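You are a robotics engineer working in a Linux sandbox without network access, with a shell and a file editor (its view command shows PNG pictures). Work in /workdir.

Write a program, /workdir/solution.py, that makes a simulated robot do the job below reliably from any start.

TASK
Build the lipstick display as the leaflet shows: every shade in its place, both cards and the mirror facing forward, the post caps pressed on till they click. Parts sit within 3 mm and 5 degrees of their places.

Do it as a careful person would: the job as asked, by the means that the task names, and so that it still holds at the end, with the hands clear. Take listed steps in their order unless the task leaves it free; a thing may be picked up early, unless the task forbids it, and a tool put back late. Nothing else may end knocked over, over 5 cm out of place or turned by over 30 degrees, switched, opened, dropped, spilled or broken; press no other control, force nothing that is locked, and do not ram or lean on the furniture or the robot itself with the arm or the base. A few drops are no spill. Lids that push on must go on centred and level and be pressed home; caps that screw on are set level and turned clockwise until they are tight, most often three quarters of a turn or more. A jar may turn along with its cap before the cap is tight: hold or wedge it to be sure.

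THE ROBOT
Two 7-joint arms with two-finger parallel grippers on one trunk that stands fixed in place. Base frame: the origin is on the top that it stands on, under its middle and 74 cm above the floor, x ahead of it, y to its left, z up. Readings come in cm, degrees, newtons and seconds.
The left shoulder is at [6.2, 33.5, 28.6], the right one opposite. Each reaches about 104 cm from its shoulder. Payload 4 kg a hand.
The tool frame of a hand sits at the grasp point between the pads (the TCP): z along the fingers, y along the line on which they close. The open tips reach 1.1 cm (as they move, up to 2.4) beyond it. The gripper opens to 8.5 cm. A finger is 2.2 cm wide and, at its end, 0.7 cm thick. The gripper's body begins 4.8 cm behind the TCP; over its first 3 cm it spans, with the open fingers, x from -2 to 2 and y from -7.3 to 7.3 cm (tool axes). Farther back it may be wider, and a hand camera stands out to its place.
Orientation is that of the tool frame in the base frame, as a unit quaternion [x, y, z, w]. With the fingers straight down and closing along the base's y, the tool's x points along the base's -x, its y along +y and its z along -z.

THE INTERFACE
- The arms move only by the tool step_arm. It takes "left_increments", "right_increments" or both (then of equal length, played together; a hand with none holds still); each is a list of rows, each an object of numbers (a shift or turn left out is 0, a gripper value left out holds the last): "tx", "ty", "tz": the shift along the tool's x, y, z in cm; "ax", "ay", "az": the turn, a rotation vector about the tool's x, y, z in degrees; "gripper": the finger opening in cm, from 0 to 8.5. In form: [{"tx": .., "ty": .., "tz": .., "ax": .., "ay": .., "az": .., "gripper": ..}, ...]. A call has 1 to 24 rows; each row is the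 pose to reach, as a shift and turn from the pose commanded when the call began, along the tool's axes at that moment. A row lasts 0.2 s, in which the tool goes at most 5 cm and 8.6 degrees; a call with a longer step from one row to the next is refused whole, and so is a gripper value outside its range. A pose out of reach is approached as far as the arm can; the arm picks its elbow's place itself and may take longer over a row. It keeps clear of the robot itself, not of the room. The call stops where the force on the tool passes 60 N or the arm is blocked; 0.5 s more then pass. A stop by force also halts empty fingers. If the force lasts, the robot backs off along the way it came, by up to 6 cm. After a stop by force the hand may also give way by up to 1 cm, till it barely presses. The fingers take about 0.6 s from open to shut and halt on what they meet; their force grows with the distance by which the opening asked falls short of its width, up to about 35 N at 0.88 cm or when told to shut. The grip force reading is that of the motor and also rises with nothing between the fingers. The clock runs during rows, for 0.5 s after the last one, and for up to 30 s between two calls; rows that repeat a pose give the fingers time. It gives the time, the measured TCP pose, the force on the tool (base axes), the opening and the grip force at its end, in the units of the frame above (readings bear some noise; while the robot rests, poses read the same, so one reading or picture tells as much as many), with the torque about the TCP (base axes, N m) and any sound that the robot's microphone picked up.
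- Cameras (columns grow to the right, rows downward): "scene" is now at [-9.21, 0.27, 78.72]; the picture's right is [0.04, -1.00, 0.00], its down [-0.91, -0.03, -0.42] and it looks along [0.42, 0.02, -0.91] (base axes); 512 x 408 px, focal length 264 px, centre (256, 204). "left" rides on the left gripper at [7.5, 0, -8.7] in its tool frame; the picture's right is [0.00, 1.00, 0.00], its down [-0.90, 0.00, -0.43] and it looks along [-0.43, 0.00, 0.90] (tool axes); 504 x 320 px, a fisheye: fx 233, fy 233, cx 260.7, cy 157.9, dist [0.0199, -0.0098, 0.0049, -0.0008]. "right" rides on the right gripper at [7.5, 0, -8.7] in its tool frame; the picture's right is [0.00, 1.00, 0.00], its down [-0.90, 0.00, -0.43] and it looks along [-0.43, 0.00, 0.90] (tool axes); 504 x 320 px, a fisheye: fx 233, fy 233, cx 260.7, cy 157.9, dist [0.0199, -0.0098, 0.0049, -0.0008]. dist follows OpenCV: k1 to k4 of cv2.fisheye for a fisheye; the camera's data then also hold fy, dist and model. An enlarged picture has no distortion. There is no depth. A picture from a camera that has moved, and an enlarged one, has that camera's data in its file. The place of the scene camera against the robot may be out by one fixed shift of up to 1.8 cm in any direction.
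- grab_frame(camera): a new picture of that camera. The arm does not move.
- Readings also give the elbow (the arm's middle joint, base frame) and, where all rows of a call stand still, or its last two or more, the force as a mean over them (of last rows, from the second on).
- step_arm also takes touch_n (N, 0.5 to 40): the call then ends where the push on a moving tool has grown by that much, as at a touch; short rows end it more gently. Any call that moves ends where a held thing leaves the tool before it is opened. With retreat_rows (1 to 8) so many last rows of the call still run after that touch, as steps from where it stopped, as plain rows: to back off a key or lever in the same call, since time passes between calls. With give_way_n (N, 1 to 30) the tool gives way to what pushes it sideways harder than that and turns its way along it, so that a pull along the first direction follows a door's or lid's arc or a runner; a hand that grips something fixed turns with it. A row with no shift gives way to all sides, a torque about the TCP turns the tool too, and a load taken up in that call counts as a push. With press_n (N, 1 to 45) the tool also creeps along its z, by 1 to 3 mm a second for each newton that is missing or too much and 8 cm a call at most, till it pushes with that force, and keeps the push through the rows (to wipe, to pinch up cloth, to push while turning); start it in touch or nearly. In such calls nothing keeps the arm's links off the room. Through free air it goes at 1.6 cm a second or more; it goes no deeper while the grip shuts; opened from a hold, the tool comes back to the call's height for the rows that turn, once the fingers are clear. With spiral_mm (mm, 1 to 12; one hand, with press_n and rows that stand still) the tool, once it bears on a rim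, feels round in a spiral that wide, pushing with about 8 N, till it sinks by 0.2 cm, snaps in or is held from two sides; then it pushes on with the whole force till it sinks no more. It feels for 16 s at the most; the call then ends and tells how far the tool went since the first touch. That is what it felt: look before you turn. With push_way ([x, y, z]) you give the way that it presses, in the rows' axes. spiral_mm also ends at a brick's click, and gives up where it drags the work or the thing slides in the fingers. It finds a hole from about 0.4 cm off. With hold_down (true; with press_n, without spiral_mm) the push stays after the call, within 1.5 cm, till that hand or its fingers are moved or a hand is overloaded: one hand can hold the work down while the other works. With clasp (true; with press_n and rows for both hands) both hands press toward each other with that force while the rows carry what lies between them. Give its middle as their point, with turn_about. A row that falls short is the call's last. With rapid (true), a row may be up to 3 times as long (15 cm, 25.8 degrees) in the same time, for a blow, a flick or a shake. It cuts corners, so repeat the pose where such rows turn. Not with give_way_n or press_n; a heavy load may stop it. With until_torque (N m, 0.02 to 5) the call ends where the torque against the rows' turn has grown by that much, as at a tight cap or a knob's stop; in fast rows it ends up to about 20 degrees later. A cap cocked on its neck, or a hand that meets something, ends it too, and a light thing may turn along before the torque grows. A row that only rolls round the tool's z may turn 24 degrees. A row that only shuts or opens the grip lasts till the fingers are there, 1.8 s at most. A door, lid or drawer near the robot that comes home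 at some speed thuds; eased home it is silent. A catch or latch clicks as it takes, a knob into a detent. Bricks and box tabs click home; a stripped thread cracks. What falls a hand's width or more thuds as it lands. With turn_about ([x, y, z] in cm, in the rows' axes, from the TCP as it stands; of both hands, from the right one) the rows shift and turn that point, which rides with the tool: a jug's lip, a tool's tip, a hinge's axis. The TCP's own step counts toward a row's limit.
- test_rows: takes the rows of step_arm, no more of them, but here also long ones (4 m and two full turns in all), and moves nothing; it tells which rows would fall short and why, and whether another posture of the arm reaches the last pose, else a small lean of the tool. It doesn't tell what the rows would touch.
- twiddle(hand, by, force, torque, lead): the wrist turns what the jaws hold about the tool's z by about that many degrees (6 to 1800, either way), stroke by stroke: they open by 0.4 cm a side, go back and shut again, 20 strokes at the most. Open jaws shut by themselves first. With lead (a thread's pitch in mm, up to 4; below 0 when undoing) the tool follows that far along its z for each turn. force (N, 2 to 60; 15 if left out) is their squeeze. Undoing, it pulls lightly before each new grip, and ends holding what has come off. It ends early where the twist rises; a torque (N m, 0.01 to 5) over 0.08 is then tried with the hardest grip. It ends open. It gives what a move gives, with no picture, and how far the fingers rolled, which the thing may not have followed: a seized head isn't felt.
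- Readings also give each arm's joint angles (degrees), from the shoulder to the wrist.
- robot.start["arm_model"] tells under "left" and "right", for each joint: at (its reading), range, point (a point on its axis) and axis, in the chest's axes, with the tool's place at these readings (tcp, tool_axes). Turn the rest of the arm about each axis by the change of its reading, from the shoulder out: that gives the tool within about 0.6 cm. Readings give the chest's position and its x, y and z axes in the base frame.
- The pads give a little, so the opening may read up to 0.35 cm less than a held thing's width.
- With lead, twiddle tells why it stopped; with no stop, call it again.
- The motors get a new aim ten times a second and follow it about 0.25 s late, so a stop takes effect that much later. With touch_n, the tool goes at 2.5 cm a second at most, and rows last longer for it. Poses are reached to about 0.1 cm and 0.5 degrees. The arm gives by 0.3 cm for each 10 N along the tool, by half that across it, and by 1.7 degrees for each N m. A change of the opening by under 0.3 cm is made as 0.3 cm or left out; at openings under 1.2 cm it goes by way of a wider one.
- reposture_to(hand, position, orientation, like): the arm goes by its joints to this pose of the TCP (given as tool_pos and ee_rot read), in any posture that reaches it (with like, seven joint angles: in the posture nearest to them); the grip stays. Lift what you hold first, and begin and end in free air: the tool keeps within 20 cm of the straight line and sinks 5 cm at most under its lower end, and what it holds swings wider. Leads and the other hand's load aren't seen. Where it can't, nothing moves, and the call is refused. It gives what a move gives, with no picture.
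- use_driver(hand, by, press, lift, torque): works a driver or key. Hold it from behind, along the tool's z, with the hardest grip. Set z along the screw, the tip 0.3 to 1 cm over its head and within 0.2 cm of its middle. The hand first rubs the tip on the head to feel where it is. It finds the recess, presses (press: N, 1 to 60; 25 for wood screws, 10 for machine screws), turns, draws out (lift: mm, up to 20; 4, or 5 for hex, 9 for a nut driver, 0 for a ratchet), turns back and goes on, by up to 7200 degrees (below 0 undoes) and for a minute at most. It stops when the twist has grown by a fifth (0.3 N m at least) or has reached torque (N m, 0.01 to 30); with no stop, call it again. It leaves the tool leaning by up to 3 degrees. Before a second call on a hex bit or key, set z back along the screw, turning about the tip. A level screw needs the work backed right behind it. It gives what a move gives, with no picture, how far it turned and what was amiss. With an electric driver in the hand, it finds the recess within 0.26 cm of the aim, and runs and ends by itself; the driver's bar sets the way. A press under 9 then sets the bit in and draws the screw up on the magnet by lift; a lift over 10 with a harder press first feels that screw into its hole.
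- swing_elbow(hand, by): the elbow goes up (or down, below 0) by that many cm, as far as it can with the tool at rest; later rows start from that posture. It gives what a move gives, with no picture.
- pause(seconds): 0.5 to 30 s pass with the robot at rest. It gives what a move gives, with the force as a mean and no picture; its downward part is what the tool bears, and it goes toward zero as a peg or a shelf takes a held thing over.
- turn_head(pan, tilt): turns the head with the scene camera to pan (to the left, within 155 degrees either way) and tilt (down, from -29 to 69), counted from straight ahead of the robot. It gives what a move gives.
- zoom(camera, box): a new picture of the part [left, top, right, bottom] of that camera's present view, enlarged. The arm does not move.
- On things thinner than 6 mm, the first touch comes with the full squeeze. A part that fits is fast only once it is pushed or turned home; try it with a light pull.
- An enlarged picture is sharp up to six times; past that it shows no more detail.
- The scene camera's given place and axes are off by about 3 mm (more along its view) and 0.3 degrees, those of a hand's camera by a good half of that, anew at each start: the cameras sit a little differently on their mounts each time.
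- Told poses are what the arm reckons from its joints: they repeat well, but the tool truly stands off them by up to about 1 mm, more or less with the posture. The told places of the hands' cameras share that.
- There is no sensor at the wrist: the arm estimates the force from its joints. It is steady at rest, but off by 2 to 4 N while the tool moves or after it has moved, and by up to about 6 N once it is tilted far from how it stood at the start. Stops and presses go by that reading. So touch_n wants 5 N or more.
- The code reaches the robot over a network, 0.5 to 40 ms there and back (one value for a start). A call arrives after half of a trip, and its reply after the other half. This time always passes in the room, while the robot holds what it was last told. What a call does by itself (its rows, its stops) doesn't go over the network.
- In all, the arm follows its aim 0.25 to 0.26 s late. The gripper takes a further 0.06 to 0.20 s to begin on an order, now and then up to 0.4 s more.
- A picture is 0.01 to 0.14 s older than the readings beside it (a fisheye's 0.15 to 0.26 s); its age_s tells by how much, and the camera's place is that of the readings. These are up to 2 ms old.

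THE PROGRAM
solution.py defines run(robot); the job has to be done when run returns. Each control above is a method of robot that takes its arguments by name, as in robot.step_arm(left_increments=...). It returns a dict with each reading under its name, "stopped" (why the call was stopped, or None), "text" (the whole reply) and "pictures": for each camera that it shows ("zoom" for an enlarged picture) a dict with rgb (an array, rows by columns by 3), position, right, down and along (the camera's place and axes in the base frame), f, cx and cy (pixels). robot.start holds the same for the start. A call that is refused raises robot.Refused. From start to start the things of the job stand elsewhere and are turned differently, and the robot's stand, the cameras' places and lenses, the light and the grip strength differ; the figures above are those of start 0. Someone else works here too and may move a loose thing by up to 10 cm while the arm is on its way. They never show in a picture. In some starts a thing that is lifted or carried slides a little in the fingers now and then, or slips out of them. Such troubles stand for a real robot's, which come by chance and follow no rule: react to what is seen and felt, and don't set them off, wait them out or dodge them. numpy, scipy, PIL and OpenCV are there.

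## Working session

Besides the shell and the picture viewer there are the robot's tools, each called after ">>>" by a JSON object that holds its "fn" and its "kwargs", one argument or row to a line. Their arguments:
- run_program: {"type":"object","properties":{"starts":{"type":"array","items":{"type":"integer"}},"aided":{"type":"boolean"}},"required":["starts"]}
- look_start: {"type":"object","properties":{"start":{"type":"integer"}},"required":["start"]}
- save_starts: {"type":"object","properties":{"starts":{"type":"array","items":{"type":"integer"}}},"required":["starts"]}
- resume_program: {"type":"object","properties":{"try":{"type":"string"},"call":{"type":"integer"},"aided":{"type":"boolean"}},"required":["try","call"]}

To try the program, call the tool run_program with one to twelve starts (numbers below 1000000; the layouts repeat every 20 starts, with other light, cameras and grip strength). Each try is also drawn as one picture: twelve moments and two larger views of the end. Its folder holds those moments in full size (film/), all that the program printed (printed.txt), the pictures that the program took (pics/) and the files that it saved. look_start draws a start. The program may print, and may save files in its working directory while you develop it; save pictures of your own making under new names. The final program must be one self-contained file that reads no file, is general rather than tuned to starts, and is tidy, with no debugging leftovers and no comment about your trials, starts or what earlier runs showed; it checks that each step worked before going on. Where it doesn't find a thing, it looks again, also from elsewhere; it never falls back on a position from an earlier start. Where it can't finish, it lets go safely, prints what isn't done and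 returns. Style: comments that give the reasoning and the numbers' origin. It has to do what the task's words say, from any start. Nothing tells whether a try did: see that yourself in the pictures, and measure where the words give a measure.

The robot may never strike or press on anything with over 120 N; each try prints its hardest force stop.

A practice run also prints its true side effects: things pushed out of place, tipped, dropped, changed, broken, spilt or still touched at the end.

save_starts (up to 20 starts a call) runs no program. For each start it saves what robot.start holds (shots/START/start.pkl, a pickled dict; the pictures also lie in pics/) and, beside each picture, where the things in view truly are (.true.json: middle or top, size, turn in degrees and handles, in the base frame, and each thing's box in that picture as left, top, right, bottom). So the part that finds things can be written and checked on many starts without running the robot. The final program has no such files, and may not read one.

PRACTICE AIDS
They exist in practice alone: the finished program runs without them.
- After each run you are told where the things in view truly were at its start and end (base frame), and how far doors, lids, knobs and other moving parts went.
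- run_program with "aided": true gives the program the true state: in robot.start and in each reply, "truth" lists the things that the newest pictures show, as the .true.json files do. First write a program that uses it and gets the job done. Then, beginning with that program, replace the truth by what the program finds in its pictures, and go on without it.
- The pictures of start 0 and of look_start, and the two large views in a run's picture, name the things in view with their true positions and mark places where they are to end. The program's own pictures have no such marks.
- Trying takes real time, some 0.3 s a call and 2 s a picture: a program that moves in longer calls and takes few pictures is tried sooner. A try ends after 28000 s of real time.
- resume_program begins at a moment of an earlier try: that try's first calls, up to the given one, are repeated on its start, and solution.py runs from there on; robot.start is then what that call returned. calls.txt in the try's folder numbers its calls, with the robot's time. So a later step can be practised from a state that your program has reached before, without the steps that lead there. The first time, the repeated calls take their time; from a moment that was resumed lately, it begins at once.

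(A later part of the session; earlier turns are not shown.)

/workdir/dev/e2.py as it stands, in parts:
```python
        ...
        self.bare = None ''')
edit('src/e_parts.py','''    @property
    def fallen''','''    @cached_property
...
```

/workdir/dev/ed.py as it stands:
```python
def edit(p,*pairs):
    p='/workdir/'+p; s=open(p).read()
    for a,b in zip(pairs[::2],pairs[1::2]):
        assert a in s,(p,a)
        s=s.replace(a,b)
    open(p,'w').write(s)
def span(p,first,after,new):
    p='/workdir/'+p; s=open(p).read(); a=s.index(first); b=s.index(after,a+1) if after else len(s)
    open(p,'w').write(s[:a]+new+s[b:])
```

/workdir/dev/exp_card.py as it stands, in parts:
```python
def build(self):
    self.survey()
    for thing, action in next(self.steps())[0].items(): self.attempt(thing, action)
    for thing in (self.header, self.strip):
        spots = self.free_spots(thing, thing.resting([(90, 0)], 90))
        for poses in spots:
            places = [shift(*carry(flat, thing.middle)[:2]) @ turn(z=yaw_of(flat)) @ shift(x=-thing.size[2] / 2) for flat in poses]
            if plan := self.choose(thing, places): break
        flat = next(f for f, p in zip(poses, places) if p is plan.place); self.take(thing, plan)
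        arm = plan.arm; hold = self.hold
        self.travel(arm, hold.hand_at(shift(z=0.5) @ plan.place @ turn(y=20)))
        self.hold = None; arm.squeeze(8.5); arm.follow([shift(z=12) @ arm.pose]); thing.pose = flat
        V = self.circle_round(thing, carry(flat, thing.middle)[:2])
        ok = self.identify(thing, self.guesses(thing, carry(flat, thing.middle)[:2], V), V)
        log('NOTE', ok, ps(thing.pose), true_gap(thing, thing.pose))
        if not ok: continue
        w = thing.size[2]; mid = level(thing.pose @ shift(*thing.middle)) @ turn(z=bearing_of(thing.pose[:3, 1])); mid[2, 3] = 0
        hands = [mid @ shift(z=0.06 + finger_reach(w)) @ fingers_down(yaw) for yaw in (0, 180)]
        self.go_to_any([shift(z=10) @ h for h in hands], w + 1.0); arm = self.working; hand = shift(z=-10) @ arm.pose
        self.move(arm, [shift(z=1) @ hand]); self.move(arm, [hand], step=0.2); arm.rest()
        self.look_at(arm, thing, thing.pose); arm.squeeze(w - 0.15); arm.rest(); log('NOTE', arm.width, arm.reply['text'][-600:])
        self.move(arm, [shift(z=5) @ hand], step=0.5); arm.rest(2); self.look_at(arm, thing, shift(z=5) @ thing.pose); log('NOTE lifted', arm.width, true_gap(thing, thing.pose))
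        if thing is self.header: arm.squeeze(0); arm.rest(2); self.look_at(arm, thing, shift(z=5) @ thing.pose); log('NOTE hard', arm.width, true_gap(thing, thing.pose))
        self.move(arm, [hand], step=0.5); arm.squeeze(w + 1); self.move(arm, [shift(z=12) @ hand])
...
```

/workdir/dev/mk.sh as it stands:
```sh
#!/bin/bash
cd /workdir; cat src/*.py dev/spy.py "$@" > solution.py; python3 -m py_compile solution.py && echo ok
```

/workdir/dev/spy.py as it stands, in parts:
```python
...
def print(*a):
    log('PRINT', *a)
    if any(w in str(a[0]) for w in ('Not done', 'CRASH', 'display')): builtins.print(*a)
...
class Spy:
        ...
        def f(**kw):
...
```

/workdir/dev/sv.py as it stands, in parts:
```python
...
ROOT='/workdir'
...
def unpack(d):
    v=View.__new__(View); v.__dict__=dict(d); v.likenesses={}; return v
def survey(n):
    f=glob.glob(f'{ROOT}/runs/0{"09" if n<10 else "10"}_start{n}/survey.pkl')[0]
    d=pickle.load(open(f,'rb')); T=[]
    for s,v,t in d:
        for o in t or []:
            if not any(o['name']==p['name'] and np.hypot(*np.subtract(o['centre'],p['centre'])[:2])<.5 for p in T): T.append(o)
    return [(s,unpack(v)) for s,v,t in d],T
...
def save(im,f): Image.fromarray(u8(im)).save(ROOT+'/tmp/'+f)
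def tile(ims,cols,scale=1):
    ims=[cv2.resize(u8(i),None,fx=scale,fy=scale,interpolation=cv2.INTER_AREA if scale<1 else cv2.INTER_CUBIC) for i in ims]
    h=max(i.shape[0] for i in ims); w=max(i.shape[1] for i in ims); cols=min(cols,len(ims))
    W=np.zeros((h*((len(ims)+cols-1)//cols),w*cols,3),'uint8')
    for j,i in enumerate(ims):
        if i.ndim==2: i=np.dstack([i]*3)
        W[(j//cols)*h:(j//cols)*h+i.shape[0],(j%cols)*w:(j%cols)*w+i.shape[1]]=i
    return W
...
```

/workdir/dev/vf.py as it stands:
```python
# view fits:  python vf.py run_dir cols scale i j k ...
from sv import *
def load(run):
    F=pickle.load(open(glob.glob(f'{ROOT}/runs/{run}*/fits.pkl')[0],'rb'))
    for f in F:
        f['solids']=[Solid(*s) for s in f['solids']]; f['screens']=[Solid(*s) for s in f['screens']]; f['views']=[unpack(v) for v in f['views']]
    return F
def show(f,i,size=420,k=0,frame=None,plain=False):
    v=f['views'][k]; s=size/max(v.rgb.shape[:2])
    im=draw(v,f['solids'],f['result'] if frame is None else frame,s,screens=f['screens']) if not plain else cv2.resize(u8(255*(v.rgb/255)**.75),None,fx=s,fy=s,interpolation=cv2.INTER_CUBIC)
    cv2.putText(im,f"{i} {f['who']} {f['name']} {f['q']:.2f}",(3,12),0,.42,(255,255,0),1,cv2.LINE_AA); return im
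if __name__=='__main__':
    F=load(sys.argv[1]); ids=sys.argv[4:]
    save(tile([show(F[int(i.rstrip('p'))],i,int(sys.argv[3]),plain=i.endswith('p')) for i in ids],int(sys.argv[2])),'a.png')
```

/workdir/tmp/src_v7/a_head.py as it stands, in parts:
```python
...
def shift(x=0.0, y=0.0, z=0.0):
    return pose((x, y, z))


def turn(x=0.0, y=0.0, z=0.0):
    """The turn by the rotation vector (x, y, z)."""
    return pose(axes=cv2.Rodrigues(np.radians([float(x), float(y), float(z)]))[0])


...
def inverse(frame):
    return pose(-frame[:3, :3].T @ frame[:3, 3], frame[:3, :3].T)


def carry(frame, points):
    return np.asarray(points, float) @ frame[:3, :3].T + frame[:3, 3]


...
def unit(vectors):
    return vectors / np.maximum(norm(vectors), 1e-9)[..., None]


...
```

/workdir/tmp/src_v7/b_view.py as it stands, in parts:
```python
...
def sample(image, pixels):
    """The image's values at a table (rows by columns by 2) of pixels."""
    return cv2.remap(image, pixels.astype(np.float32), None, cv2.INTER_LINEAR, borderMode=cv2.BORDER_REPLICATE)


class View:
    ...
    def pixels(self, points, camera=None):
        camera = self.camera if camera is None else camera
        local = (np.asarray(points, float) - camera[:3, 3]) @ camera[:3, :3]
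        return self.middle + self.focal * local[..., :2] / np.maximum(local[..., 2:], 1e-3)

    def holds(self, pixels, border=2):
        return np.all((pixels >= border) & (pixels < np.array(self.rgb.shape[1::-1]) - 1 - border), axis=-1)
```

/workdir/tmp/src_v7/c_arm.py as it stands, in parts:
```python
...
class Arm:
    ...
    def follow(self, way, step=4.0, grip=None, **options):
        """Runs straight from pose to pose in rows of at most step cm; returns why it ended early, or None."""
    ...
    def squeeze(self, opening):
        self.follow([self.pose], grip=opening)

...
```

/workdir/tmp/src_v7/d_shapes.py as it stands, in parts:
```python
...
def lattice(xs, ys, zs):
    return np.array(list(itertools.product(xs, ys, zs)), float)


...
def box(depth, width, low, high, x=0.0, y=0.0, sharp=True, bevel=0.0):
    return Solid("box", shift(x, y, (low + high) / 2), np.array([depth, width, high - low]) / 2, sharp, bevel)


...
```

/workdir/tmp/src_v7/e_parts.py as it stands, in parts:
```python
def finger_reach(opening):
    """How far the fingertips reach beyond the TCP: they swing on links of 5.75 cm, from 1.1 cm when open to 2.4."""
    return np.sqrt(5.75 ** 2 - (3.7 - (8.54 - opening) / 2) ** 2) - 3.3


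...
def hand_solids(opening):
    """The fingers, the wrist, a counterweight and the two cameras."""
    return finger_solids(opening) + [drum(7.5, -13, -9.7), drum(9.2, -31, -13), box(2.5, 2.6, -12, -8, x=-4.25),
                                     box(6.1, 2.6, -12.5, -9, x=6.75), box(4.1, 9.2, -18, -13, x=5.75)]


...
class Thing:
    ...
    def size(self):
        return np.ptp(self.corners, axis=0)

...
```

>>> {"fn": "run_program", "kwargs": {
  "starts": [37],
  "aided": true
}}

```text
start 37: the program ran to its end; ended at 401 s after 379 calls; force stops 0; side effects: lb header is still touched; picture: runs/030_start37/film.png
truly, at the start (base frame, cm): grooved post middle [42.0, 40.0, 8.9], turned -90.0 degrees; grooved post middle [42.0, 34.0, 8.9], turned -90.0 degrees; header card middle [46.3, 31.5, 4.0], turned -90.0 degrees; shade strip middle [37.7, 31.5, 2.4], turned -90.0 degrees; round mirror middle [42.0, 24.5, 6.6], turned -90.0 degrees; gloss riser middle [44.9, 49.9, 2.2], turned 164.0 degrees; wand pot middle [47.4, 8.8, 3.4], turned -109.0 degrees; red tester lipstick middle [34.1, -34.3, 3.6], turned -9.0 degrees; orange tester lipstick middle [17.0, -23.3, 3.6], turned -173.0 degrees; pink tester lipstick middle [33.0, -44.3, 3.6], turned 137.0 degrees; purple tester lipstick middle [30.6, -38.6, 3.6], turned 118.0 degrees; beige tester lipstick middle [33.0, -51.8, 3.6], turned -85.0 degrees; brown tester lipstick middle [54.0, 2.5, 3.6], turned 160.0 degrees; pink tester gloss middle [37.0, -40.0, 3.9], turned -92.0 degrees; orange tester gloss middle [44.2, -46.4, 3.9], turned -72.0 degrees; red tester gloss middle [39.6, -24.0, 3.9], turned -88.0 degrees
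truly, at the end (base frame, cm): grooved post middle [39.2, 10.5, 9.2], turned -90.0 degrees; grooved post middle [39.2, -12.5, 9.2], turned 90.0 degrees; header card middle [46.3, 31.5, 7.0], turned -90.0 degrees; shade strip middle [37.7, 31.5, 2.4], turned -90.0 degrees; round mirror middle [42.0, 24.5, 6.6], turned -90.0 degrees; gloss riser middle [44.9, 49.9, 2.2], turned 164.0 degrees; wand pot middle [47.4, 8.8, 3.4], turned -109.0 degrees; red tester lipstick middle [34.1, -34.3, 3.6], turned -9.0 degrees; orange tester lipstick middle [17.0, -23.3, 3.6], turned -173.0 degrees; pink tester lipstick middle [33.0, -44.3, 3.6], turned 137.0 degrees; purple tester lipstick middle [30.6, -38.6, 3.6], turned 118.0 degrees; beige tester lipstick middle [33.0, -51.8, 3.6], turned -85.0 degrees; brown tester lipstick middle [54.0, 2.5, 3.6], turned 160.0 degrees; pink tester gloss middle [37.0, -40.0, 3.9], turned -92.0 degrees; orange tester gloss middle [44.2, -46.4, 3.9], turned -72.0 degrees; red tester gloss middle [39.6, -24.0, 3.9], turned -88.0 degrees
Not done: mirror, header card, shade strip, gloss riser, pink gloss, orange gloss, red gloss, purple gloss, red lipstick, orange lipstick, pink lipstick, purple lipstick, beige lipstick, brown lipstick, wand pot, post cap, post cap.
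```

```bash
cd /workdir; tail -8 runs/030_start37/log.txt | cut -c1-300; cat >> dev/exp_card.py <<'E'
E
tail -3 runs/030_start37/calls.txt | cut -c1-300
```

```text
[375 400s]  test left hand would fall short: row 24 (row 24: joint 4 at its end (1 is at the shoulder); short by 13.5 cm and 0.0 degrees; no clear posture reaches the last pose from here; it does with the tool turned by [-20.0, 21.0, -7.0] degrees about the base axes)
[376 400s]  test left hand would fall short: row 24 (row 24: joint 4 at its end (1 is at the shoulder); short by 13.5 cm and 0.0 degrees; no clear posture reaches the last pose from here; it does with the tool turned by [-20.0, 21.0, -7.0] degrees about the base axes)
[377 400s]  test left hand would fall short: row 24 (row 24: joint 4 at its end (1 is at the shoulder); short by 13.4 cm and 0.0 degrees; no clear posture reaches the last pose from here; it does with the tool turned by [-20.0, 21.0, -7.0] degrees about the base axes)
[378 400s]  test left hand would fall short: row 24 (row 24: joint 4 at its end (1 is at the shoulder); short by 13.5 cm and 0.0 degrees; no clear posture reaches the last pose from here; it does with the tool turned by [-20.0, 21.0, -7.0] degrees about the base axes)
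[379 400s]  test left hand would fall short: row 24 (row 24: joint 4 at its end (1 is at the shoulder); short by 13.5 cm and 0.0 degrees; no clear posture reaches the last pose from here; it does with the tool turned by [-20.0, 21.0, -7.0] degrees about the base axes)
[379 400s] PRINT Trouble: the left arm finds no free way.
[379 400s] PRINT Not done: mirror, header card, shade strip, gloss riser, pink gloss, orange gloss, red gloss, purple gloss, red lipstick, orange lipstick, pink lipstick, purple lipstick, beige lipstick, brown lipstick, wand pot, post cap, post cap.
[379 400s] cpu 39 MB 583
377 400.6 s test_rows
378 400.6 s test_rows
379 400.6 s test_rows
```

```bash
cd /workdir/dev; python3 - <<'E'
from ed import *
edit('dev/exp_card.py','''shift(z=0.5) @ plan.place @ turn(y=20)))
        self.hold = None; arm.squeeze(8.5); arm''','''shift(z=0.2) @ plan.place))
        self.hold = None; arm.squeeze(8.5); arm.follow([shift(*plan.place[:3, 0] * 5.6) @ arm.pose], step=1.0); arm''')
E
./mk.sh dev/exp_card.py
```

```text
ok
```

>>> {"fn": "run_program", "kwargs": {
  "starts": [37],
  "aided": true
}}

```text
start 37: the program ran to its end; ended at 440 s after 405 calls; force stops 0; side effects: none; picture: runs/031_start37/film.png
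truly, at the start (base frame, cm): grooved post middle [42.0, 40.0, 8.9], turned -90.0 degrees; grooved post middle [42.0, 34.0, 8.9], turned -90.0 degrees; header card middle [46.3, 31.5, 4.0], turned -90.0 degrees; shade strip middle [37.7, 31.5, 2.4], turned -90.0 degrees; round mirror middle [42.0, 24.5, 6.6], turned -90.0 degrees; gloss riser middle [44.9, 49.9, 2.2], turned 164.0 degrees; wand pot middle [47.4, 8.8, 3.4], turned -109.0 degrees; red tester lipstick middle [34.1, -34.3, 3.6], turned -9.0 degrees; orange tester lipstick middle [17.0, -23.3, 3.6], turned -173.0 degrees; pink tester lipstick middle [33.0, -44.3, 3.6], turned 137.0 degrees; purple tester lipstick middle [30.6, -38.6, 3.6], turned 118.0 degrees; beige tester lipstick middle [33.0, -51.8, 3.6], turned -85.0 degrees; brown tester lipstick middle [54.0, 2.5, 3.6], turned 160.0 degrees; pink tester gloss middle [37.0, -40.0, 3.9], turned -92.0 degrees; orange tester gloss middle [44.2, -46.4, 3.9], turned -72.0 degrees; red tester gloss middle [39.6, -24.0, 3.9], turned -88.0 degrees
truly, at the end (base frame, cm): grooved post middle [39.2, 10.5, 9.2], turned -90.0 degrees; grooved post middle [39.2, -12.5, 9.2], turned 90.0 degrees; header card middle [30.6, 30.2, 3.5], turned 90.0 degrees; shade strip middle [37.7, 31.5, 2.4], turned -90.0 degrees; round mirror middle [42.0, 24.5, 6.6], turned -90.0 degrees; gloss riser middle [44.9, 49.9, 2.2], turned 164.0 degrees; wand pot middle [47.4, 8.8, 3.4], turned -109.0 degrees; red tester lipstick middle [34.1, -34.3, 3.6], turned -9.0 degrees; orange tester lipstick middle [17.0, -23.3, 3.6], turned -173.0 degrees; pink tester lipstick middle [33.0, -44.3, 3.6], turned 137.0 degrees; purple tester lipstick middle [30.6, -38.6, 3.6], turned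 118.0 degrees; beige tester lipstick middle [33.0, -51.8, 3.6], turned -85.0 degrees; brown tester lipstick middle [54.0, 2.5, 3.6], turned 160.0 degrees; pink tester gloss middle [37.0, -40.0, 3.9], turned -92.0 degrees; orange tester gloss middle [44.2, -46.4, 3.9], turned -72.0 degrees; red tester gloss middle [39.6, -24.0, 3.9], turned -88.0 degrees
CRASH Traceback (most recent call last):
  File "solution.py", line 1952, in run
    try: _run(Spy(robot))
         ~~~~^^^^^^^^^^^^
  File "solution.py", line 1866, in run
    builder.build()
    ~~~~~~~~~~~~~^^
  File "solution.py", line 2002, in build
    self.go_to_any([shift(z=10) @ h for h in hands], w + 1.0); arm = self.working; hand = shift(z=-10) @ arm.pose
    ~~~~~~~~~~~~~~^^^^^^^^^^^^^^^^^^^^^^^^^^^^^^^^^^^^^^^^^^^
  File "solution.py", line 1297, in go_to_any
    self.travel(arm, hand, opening)
    ~~~~~~~~~~~^^^^^^^^^^^^^^^^^^^^
  File "solution.py", line 1979, in travel
    _travel(self, arm, goal, *a); d = inverse(goal) @ arm.pose
    ~~~~~~~^^^^^^^^^^^^^^^^^^^^^
  File "solution.py", line 1275, in travel
    solids = moving_hand_solids(arm.width, arm.width if opening is None else opening) + load
             ~~~~~~~~~~~~~~~~~~^^^^^^^^^^^^^^^^^^^^^^^^^^^^^^^^^^^^^^^^^^^^^^^^^^^^^^
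  File "solution.py", line 526, in moving_hand_solids
    return hand_solids(wide) + [box(2.2, wide + 1.4, -4.8, finger_reach(narrow))] * (wide > narrow + 0.3)
                               ~~~~~~~~~~~~~~~~~~~~~~~~~~~~~~~~~~~~~~~~~~~~~~~~~~~^~~~~~~~~~~~~~~~~~~~~~~
TypeError: can't multiply sequence by non-int of type 'numpy.bool'
```

```bash
cd /workdir/dev; python3 - <<'E'
from ed import *
edit('src/e_parts.py','''    return hand_solids(wide) + [box(2.2, wide + 1.4, -4.8, finger_reach(narrow))] * (wide > narrow + 0.3)''','''    return hand_solids(wide) + ([box(2.2, wide + 1.4, -4.8, finger_reach(narrow))] if wide > narrow + 0.3 else [])''')
E
tail -12 ../runs/031_start37/log.txt | cut -c1-220 | head -8; grep -n "PLAN\|IDENT\|NOTE" ../runs/031_start37/log.txt | cut -c1-200; tail -32 ../runs/031_start37/calls.txt | head -12
```

```text
  File "solution.py", line 1979, in travel
    _travel(self, arm, goal, *a); d = inverse(goal) @ arm.pose
    ~~~~~~~^^^^^^^^^^^^^^^^^^^^^
  File "solution.py", line 1275, in travel
    solids = moving_hand_solids(arm.width, arm.width if opening is None else opening) + load
             ~~~~~~~~~~~~~~~~~~^^^^^^^^^^^^^^^^^^^^^^^^^^^^^^^^^^^^^^^^^^^^^^^^^^^^^^
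  File "solution.py", line 526, in moving_hand_solids
    return hand_solids(wide) + [box(2.2, wide + 1.4, -4.8, finger_reach(narrow))] * (wide > narrow + 0.3)
26:[272 258s] PLAN post [41.92 39.89  0.5 ] yaw -0.1 tilt 0.0 -> left pick yaw 90 to [39. 10.  1.] 0 put yaw 90 lean 0 cost 1.9
46:[312 327s] PLAN post [41.92 33.89  0.5 ] yaw -0.1 tilt 0.0 -> left pick yaw -90 to [ 39. -13.   1.] 0 put yaw 90 lean 0 cost 2.1
47:[312 327s] PLAN post [41.92 33.89  0.5 ] yaw -0.1 tilt 0.0 -> left pick yaw -90 to [ 39. -13.   1.] 0 put yaw 90 lean 10 cost 2.7
48:[312 327s] PLAN post [41.92 33.89  0.5 ] yaw -0.1 tilt 0.0 -> left pick yaw -90 to [ 39. -13.   1.] 0 put yaw 90 lean 10 cost 2.8
49:[312 327s] PLAN post [41.92 33.89  0.5 ] yaw -0.1 tilt 0.0 -> left pick yaw -90 to [ 39. -13.   1.] 0 put yaw 90 lean 20 cost 3.6
69:[353 378s] PLAN header card [46.21 31.38  0.5 ] yaw -0.1 tilt 0.0 -> left pick yaw -90 to [30. 30.  0.] 0 put yaw 90 lean 0 cost 1.6
77:[404 431s] IDENT#0 header card 3 10 [30.4 29.8  0. ] yaw -179.6 tilt 0.0 -> [30.54 30.08  0.02] yaw -0.1 tilt 0.2 TRUE gap [ 0.06  0.1  -0.02] tilt 0 yaw 90.0
78:[404 431s] NOTE True [30.54 30.08  0.02] yaw -0.1 tilt 0.2 TRUE gap [ 0.06  0.1  -0.02] tilt 0 yaw 90.0
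374 403.9 s step_arm
375 404.7 s swing_elbow
376 406.6 s step_arm
377 407.6 s pause
378 408.9 s step_arm
379 410.5 s step_arm
380 411.7 s step_arm
381 411.7 s test_rows
382 411.8 s test_rows
383 412.5 s step_arm
384 414.9 s step_arm
385 416.6 s swing_elbow
```

View /workdir/runs/031_start37/film.png

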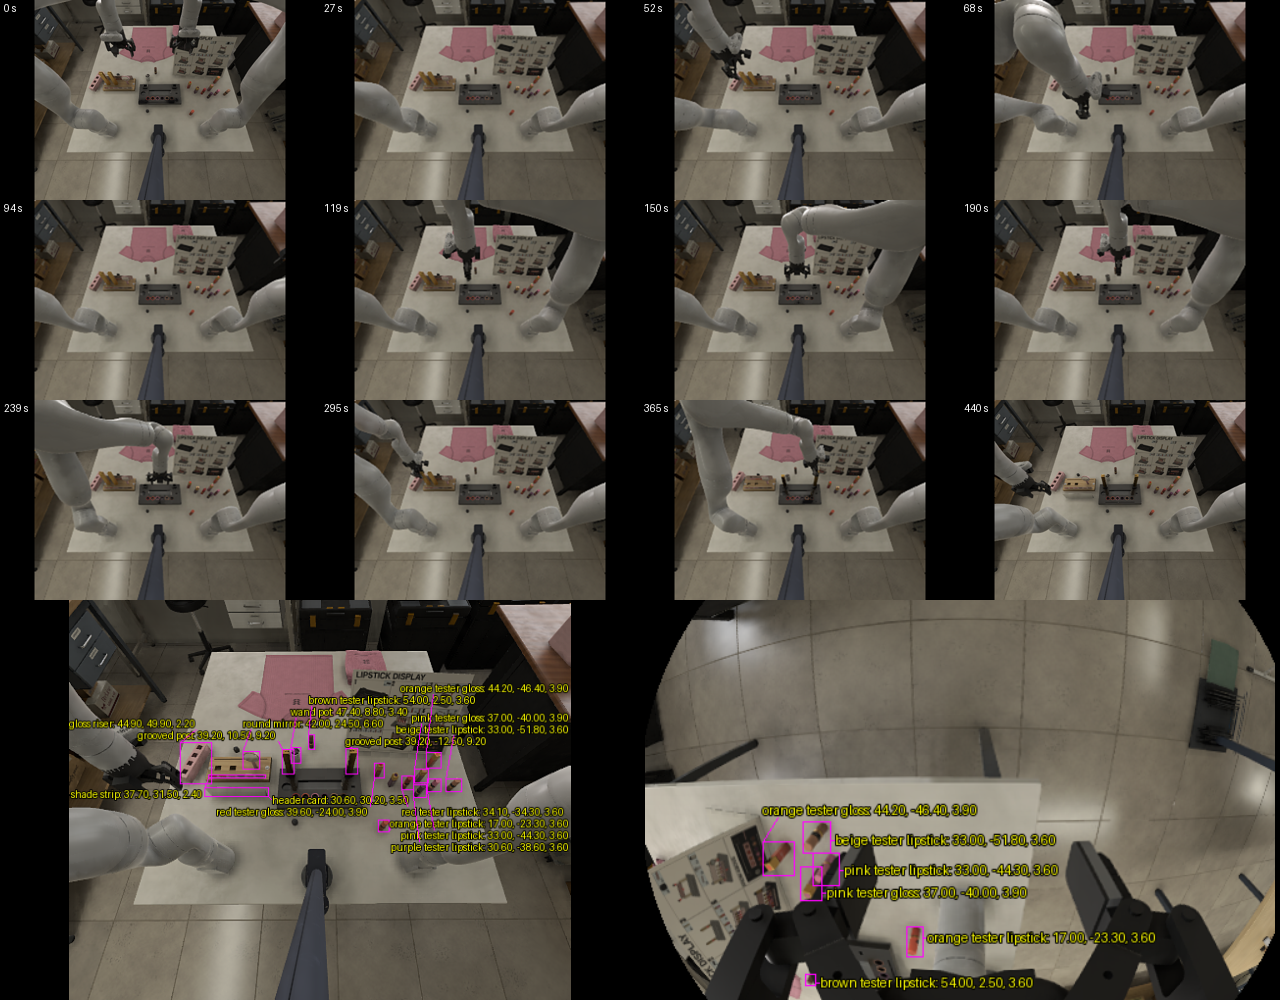

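```bash
cd /workdir; sed -n 69,77p runs/031_start37/log.txt | cut -c1-220; sed -n 360,382p runs/031_start37/calls.txt | tr '\n' ';'; tail -5 dev/exp_card.py | cut -c1-100; grep -n "squeeze(8.5)" solution.py
```

```text
[353 378s] PLAN header card [46.21 31.38  0.5 ] yaw -0.1 tilt 0.0 -> left pick yaw -90 to [30. 30.  0.] 0 put yaw 90 lean 0 cost 1.6
[362 388s]  fit#45 take header card d [ 0.02 -0.05  0.  ] [0.   0.   0.18] q 0.94 TRUE gap [0.04 0.09 0.  ] tilt 0 yaw -90.0
[364 392s]  step l 11 {'touch_n': 8} pos [46.28 33.98  7.12] F [-2.  -1.4  0.5] [ 0.28 -0.33  0.03] w 2.35 0.0 |  
[366 393s]  fit#46 take header card d [0.05 0.01 0.  ] [0.   0.   0.01] q 0.97 TRUE gap [0.05 0.04 0.  ] tilt 0 yaw -90.0
[368 395s]  step l 1 {} pos [46.27 33.82  7.13] F [-0.9 -1.3 -0.5] [ 0.27 -0.2   0.05] w 0.28 21.1 |  
[370 396s]  fit#47 take header card d [-0.02 -0.03  0.  ] [0. 0. 0.] q 0.96 TRUE gap [0.02 0.06 0.  ] tilt 0 yaw -90.0
[379 410s]  step l 6 {} pos [27.62 27.9   6.9 ] F [-1.7  0.   0.3] [ 0.14 -0.31  0.1 ] w 8.51 0.1 | left hand out of reach, approached as far as the arm can: row 4 (row 4: joint 4 at its end (1 is at the shoulder); short
[380 412s] CIRCLE header card [27. 30.]
[404 431s] IDENT#0 header card 3 10 [30.4 29.8  0. ] yaw -179.6 tilt 0.0 -> [30.54 30.08  0.02] yaw -0.1 tilt 0.2 TRUE gap [ 0.06  0.1  -0.02] tilt 0 yaw 90.0
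360 387.5 s step_arm;361 388.5 s pause;362 388.5 s zoom;363 389.3 s step_arm;364 392.0 s step_arm;365 393.0 s pause;366 393.0 s zoom;367 393.8 s step_arm;368 394.9 s step_arm;369 395.9 s pause;370 395.9 s zoom;371 397.4 s step_arm;372 397.4 s test_rows;373 398.6 s step_arm;374 403.9 s step_arm;375 404.7 s swing_elbow;376 406.6 s step_arm;377 407.6 s pause;378 408.9 s step_arm;379 410.5 s step_arm;380 411.7 s step_arm;381 411.7 s test_rows;382 411.8 s test_rows;        self.look_at(arm, thing, thing.pose); arm.squeeze(w - 0.15); arm.rest(); log('NOTE', arm.wid
        self.move(arm, [shift(z=5) @ hand], step=0.5); arm.rest(2); self.look_at(arm, thing, shift(z
        if thing is self.header: arm.squeeze(0); arm.rest(2); self.look_at(arm, thing, shift(z=5) @ 
        self.move(arm, [hand], step=0.5); arm.squeeze(w + 1); self.move(arm, [shift(z=12) @ hand])
Builder.build = build
1995:        self.hold = None; arm.squeeze(8.5); arm.follow([shift(*plan.place[:3, 0] * 5.6) @ arm.pose], step=1.0); arm.follow([shift(z=12) @ arm.pose]); thing.pose = flat
```

```bash
cd /workdir/dev; python3 - <<'E'
from ed import *
edit('dev/exp_card.py','@ shift(x=-thing.size[2] / 2) for flat','@ shift(x=-thing.size[2] / 2, z=0.5) @ turn(y=12) for flat','arm.follow([shift(*plan.place[:3, 0] * 5.6) @ arm.pose], step=1.0); ','')
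E
./mk.sh dev/exp_card.py
```

```text
ok
```

>>> {"fn": "run_program", "kwargs": {
  "starts": [37],
  "aided": true
}}

```text
start 37: the program ran to its end; ended at 451 s after 412 calls; force stops 0; side effects: none; picture: runs/032_start37/film.png
truly, at the start (base frame, cm): grooved post middle [42.0, 40.0, 8.9], turned -90.0 degrees; grooved post middle [42.0, 34.0, 8.9], turned -90.0 degrees; header card middle [46.3, 31.5, 4.0], turned -90.0 degrees; shade strip middle [37.7, 31.5, 2.4], turned -90.0 degrees; round mirror middle [42.0, 24.5, 6.6], turned -90.0 degrees; gloss riser middle [44.9, 49.9, 2.2], turned 164.0 degrees; wand pot middle [47.4, 8.8, 3.4], turned -109.0 degrees; red tester lipstick middle [34.1, -34.3, 3.6], turned -9.0 degrees; orange tester lipstick middle [17.0, -23.3, 3.6], turned -173.0 degrees; pink tester lipstick middle [33.0, -44.3, 3.6], turned 137.0 degrees; purple tester lipstick middle [30.6, -38.6, 3.6], turned 118.0 degrees; beige tester lipstick middle [33.0, -51.8, 3.6], turned -85.0 degrees; brown tester lipstick middle [54.0, 2.5, 3.6], turned 160.0 degrees; pink tester gloss middle [37.0, -40.0, 3.9], turned -92.0 degrees; orange tester gloss middle [44.2, -46.4, 3.9], turned -72.0 degrees; red tester gloss middle [39.6, -24.0, 3.9], turned -88.0 degrees
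truly, at the end (base frame, cm): grooved post middle [39.2, 10.5, 9.2], turned -90.0 degrees; grooved post middle [39.2, -12.5, 9.2], turned 90.0 degrees; header card middle [26.8, 30.1, 0.2], turned -89.0 degrees; shade strip middle [37.7, 31.5, 2.4], turned -90.0 degrees; round mirror middle [42.0, 24.5, 6.6], turned -90.0 degrees; gloss riser middle [44.9, 49.9, 2.2], turned 164.0 degrees; wand pot middle [47.4, 8.8, 3.4], turned -109.0 degrees; red tester lipstick middle [34.1, -34.3, 3.6], turned -9.0 degrees; orange tester lipstick middle [17.0, -23.3, 3.6], turned -173.0 degrees; pink tester lipstick middle [33.0, -44.3, 3.6], turned 137.0 degrees; purple tester lipstick middle [30.6, -38.6, 3.6], turned 118.0 degrees; beige tester lipstick middle [33.0, -51.8, 3.6], turned -85.0 degrees; brown tester lipstick middle [54.0, 2.5, 3.6], turned 160.0 degrees; pink tester gloss middle [37.0, -40.0, 3.9], turned -92.0 degrees; orange tester gloss middle [44.2, -46.4, 3.9], turned -72.0 degrees; red tester gloss middle [39.6, -24.0, 3.9], turned -88.0 degrees
Not done: mirror, header card, shade strip, gloss riser, pink gloss, orange gloss, red gloss, purple gloss, red lipstick, orange lipstick, pink lipstick, purple lipstick, beige lipstick, brown lipstick, wand pot, post cap, post cap.
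```

```bash
cd /workdir; tail -12 runs/032_start37/log.txt | cut -c1-220; cd dev; rm -f ../tmp/a.png; python3 - <<'E'
from sv import *
d=pickle.load(open(f'{ROOT}/runs/032_start37/id0.pkl','rb'))
save(tile([v['rgb']*1.2 for v in d['views']],3),'a.png')
E
```

```text
[363 390s]  fit#46 take header card d [0.03 0.   0.  ] [0.   0.   0.23] q 0.94 TRUE gap [0.07 0.07 0.  ] tilt 0 yaw -90.0
[365 394s]  step l 11 {'touch_n': 8} pos [46.27 33.85  7.16] F [-0.5 -1.2  0.8] [ 0.23 -0.22  0.14] w 2.35 0.1 |  
[367 395s]  fit#47 take header card d [ 0.   -0.03  0.  ] [ 0.    0.   -0.05] q 0.94 TRUE gap [0.03 0.07 0.  ] tilt 0 yaw -90.0
[369 397s]  step l 1 {} pos [46.27 33.88  7.19] F [ 0.1 -1.2  1.1] [ 0.26 -0.1   0.1 ] w 0.28 20.8 |  
[371 398s]  fit#48 take header card d [-0.   -0.02  0.  ] [0. 0. 0.] q 0.95 TRUE gap [0.02 0.07 0.  ] tilt 0 yaw -90.0
[380 412s] CIRCLE header card [27. 30.]
[404 433s] IDENT#0 header card 3 10 [30.3  29.23  0.15] yaw -179.6 tilt 90.0 -> [30.25 29.98  0.15] yaw -179.5 tilt 90.0 TRUE gap [0.05 0.15 0.05] tilt 90 yaw -89.0
[404 433s] NOTE True [30.25 29.98  0.15] yaw -179.5 tilt 90.0 TRUE gap [0.05 0.15 0.05] tilt 90 yaw -89.0
[412 451s]  step l 3 {} pos [27.01 30.    7.63] F [-0.5 -1.1  0.6] [ 0.27 -0.15  0.14] w 8.01 0.1 | left hand out of reach, approached as far as the arm can: row 2 (row 2: joint 4, 7 at its end (1 is at the shoulder); sh
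[412 451s] PRINT Trouble: the left arm was stopped: out of reach.
[412 451s] PRINT Not done: mirror, header card, shade strip, gloss riser, pink gloss, orange gloss, red gloss, purple gloss, red lipstick, orange lipstick, pink lipstick, purple lipstick, beige lipstick, brown lipstick, 
[412 451s] cpu 49 MB 586
```

View /workdir/tmp/a.png

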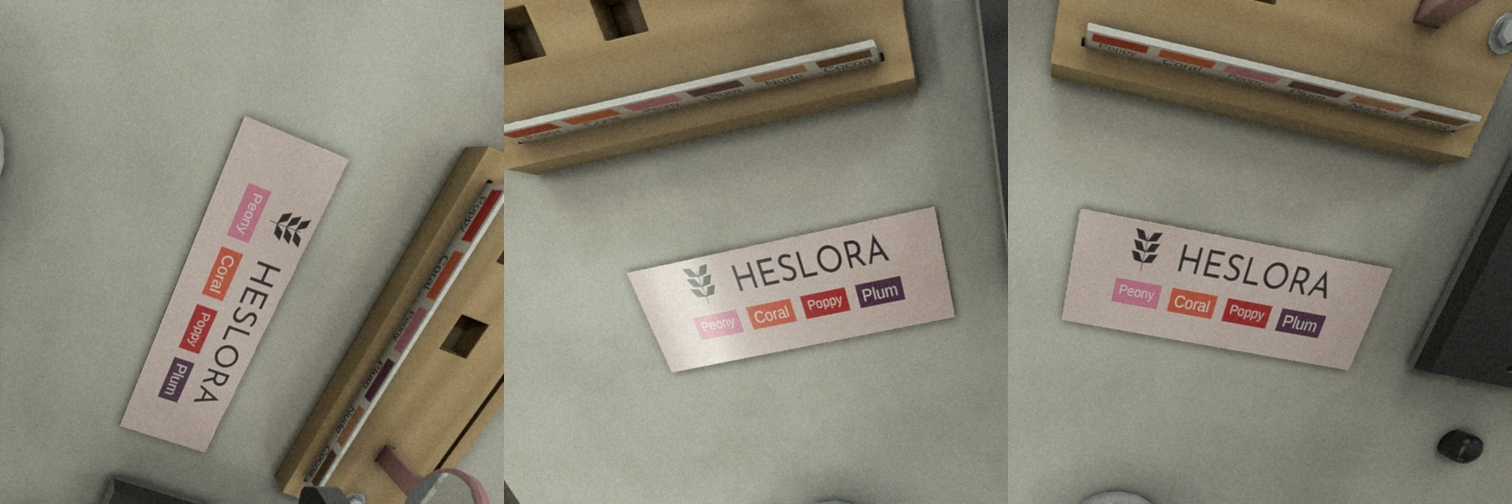

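```bash
cd /workdir/dev; rm -f ../tmp/a.png; cat > m4.py <<'E'
from sv import *
ims=[]
def face(v,F,L,H,x,res=.03):
    Y,Z=np.meshgrid((L/2-np.arange(0,L,res))*(1 if x<0 else -1),H-np.arange(0,H,res))
    return sample(v.rgb,v.pixels(carry(F,np.stack([np.full_like(Y,x),Y,Z],-1))))
n=17; V=[v for s,v in survey(n)[0]]; big=pickle.load(open(f'{ROOT}/tmp/big{n}.pkl','rb'))
from vf import load
F=load('027_start37'); V2=[v for f in F for v in f['views']]
for (x,L,H,VV,P) in ((4.3,21.7,7,V,big['rack']@shift(4.3,0,.5)),(-4.3,21.6,3.8,V,big['rack']@shift(-4.3,0,.5))):
  for side in (-1,1):
    c=[(side*unit(carry(inverse(P),v.eye))[0],i) for i,v in enumerate(VV) if v.holds(v.pixels(carry(P,[(0,8,2),(0,-8,2)]))).all()]
    s,i=max(c); print(x,side,s); ims.append(face(VV[i],P,L,H,side*.15)*1.3)
d=pickle.load(open(f'{ROOT}/runs/032_start37/id0.pkl','rb')); v=unpack(d['views'][2]); P=d['things'][7]@shift(z=3.5)@turn(x=180)@shift(z=-3.5)
im=face(v,P,21.7,7,-.15); 
if 1: ims.append(im*1.3); ims.append(face(v,d['things'][7]@shift(z=3.5)@turn(y=180)@shift(z=-3.5),21.7,7,-.15)*1.3)
for im in ims: im[-8:,np.rint((10.85-np.arange(-10,11))/.03).astype(int)]=255
save(tile(ims,2),'a.png')
E
python3 m4.py
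```

```text
4.3 -1 0.3717426864839773
4.3 1 -0.36802760601760226
-4.3 -1 0.2029792171125736
-4.3 1 -0.20212394483501528
```

View /workdir/tmp/a.png

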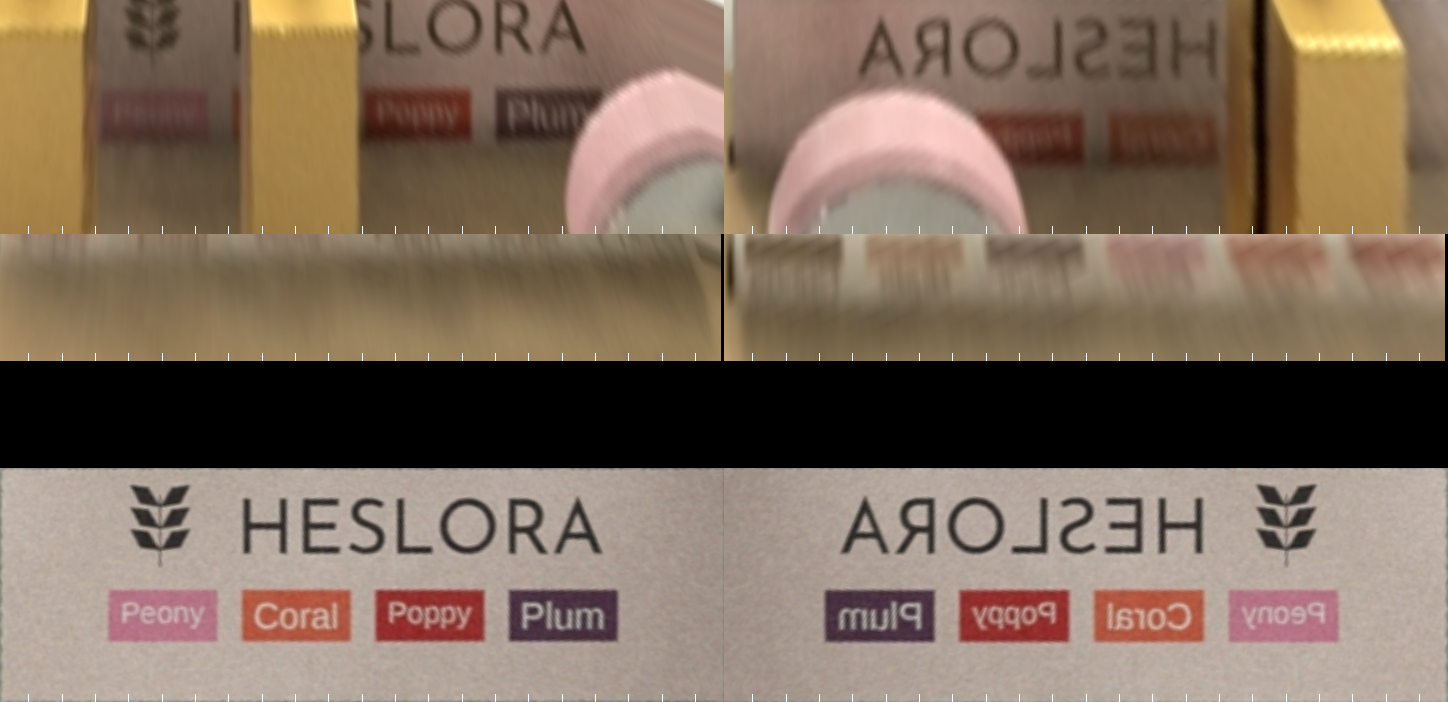

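```bash
cd /workdir/dev; rm -f ../tmp/a.png; cat > m4.py <<'E'
from sv import *
ims=[]
def face(v,F,L,H,x,res=.03):
    Y,Z=np.meshgrid((L/2-np.arange(0,L,res))*(1 if x<0 else -1),H-np.arange(0,H,res))
    return sample(v.rgb,v.pixels(carry(F,np.stack([np.full_like(Y,x),Y,Z],-1))))
C=[]
for f in glob.glob(f'{ROOT}/runs/026*/id*.pkl')+glob.glob(f'{ROOT}/runs/027*/id*.pkl'):
    d=pickle.load(open(f,'rb'))
    for k in (7,8):
        P=d['things'][k]
        for j,v in enumerate(d['views']) if P is not None else ():
            v=unpack(v); n=v.holds(v.pixels(carry(P,lattice([0],range(-10,11,2),[3])))).mean()
            if n>.3: C.append((unit(carry(inverse(P),v.eye))[0],n,k,f,j))
for k,H in ((7,7),(8,3.8)):
  for side in (-1,1):
    for c in sorted((c for c in C if c[2]==k),key=lambda c:-side*c[0]*c[1]**.5)[:2]:
        d=pickle.load(open(c[3],'rb')); print(c); im=face(unpack(d['views'][c[4]]),d['things'][k],21.7,H,side*.15)*1.4; im[-8:,np.rint((10.85-np.arange(-10,11))/.03).astype(int)]=255; ims.append(im)
save(tile(ims,2),'a.png')
E
python3 m4.py
```

```text
(np.float64(-0.40783505876415516), np.float64(1.0), 7, '/workdir/runs/026_start2/id2.pkl', 0)
(np.float64(-0.3785037564775024), np.float64(1.0), 7, '/workdir/runs/026_start1/id2.pkl', 0)
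(np.float64(0.29867968165607217), np.float64(0.45454545454545453), 7, '/workdir/runs/027_start38/id1.pkl', 1)
(np.float64(0.2027240434100079), np.float64(0.9090909090909091), 7, '/workdir/runs/026_start8/id2.pkl', 1)
(np.float64(-0.46626190784594224), np.float64(1.0), 8, '/workdir/runs/027_start38/id3.pkl', 0)
(np.float64(-0.32813424677805836), np.float64(0.8181818181818182), 8, '/workdir/runs/026_start1/id18.pkl', 0)
(np.float64(0.2027914192292814), np.float64(0.9090909090909091), 8, '/workdir/runs/026_start5/id4.pkl', 1)
(np.float64(0.1759166453128562), np.float64(0.7272727272727273), 8, '/workdir/runs/026_start2/id0.pkl', 1)
```

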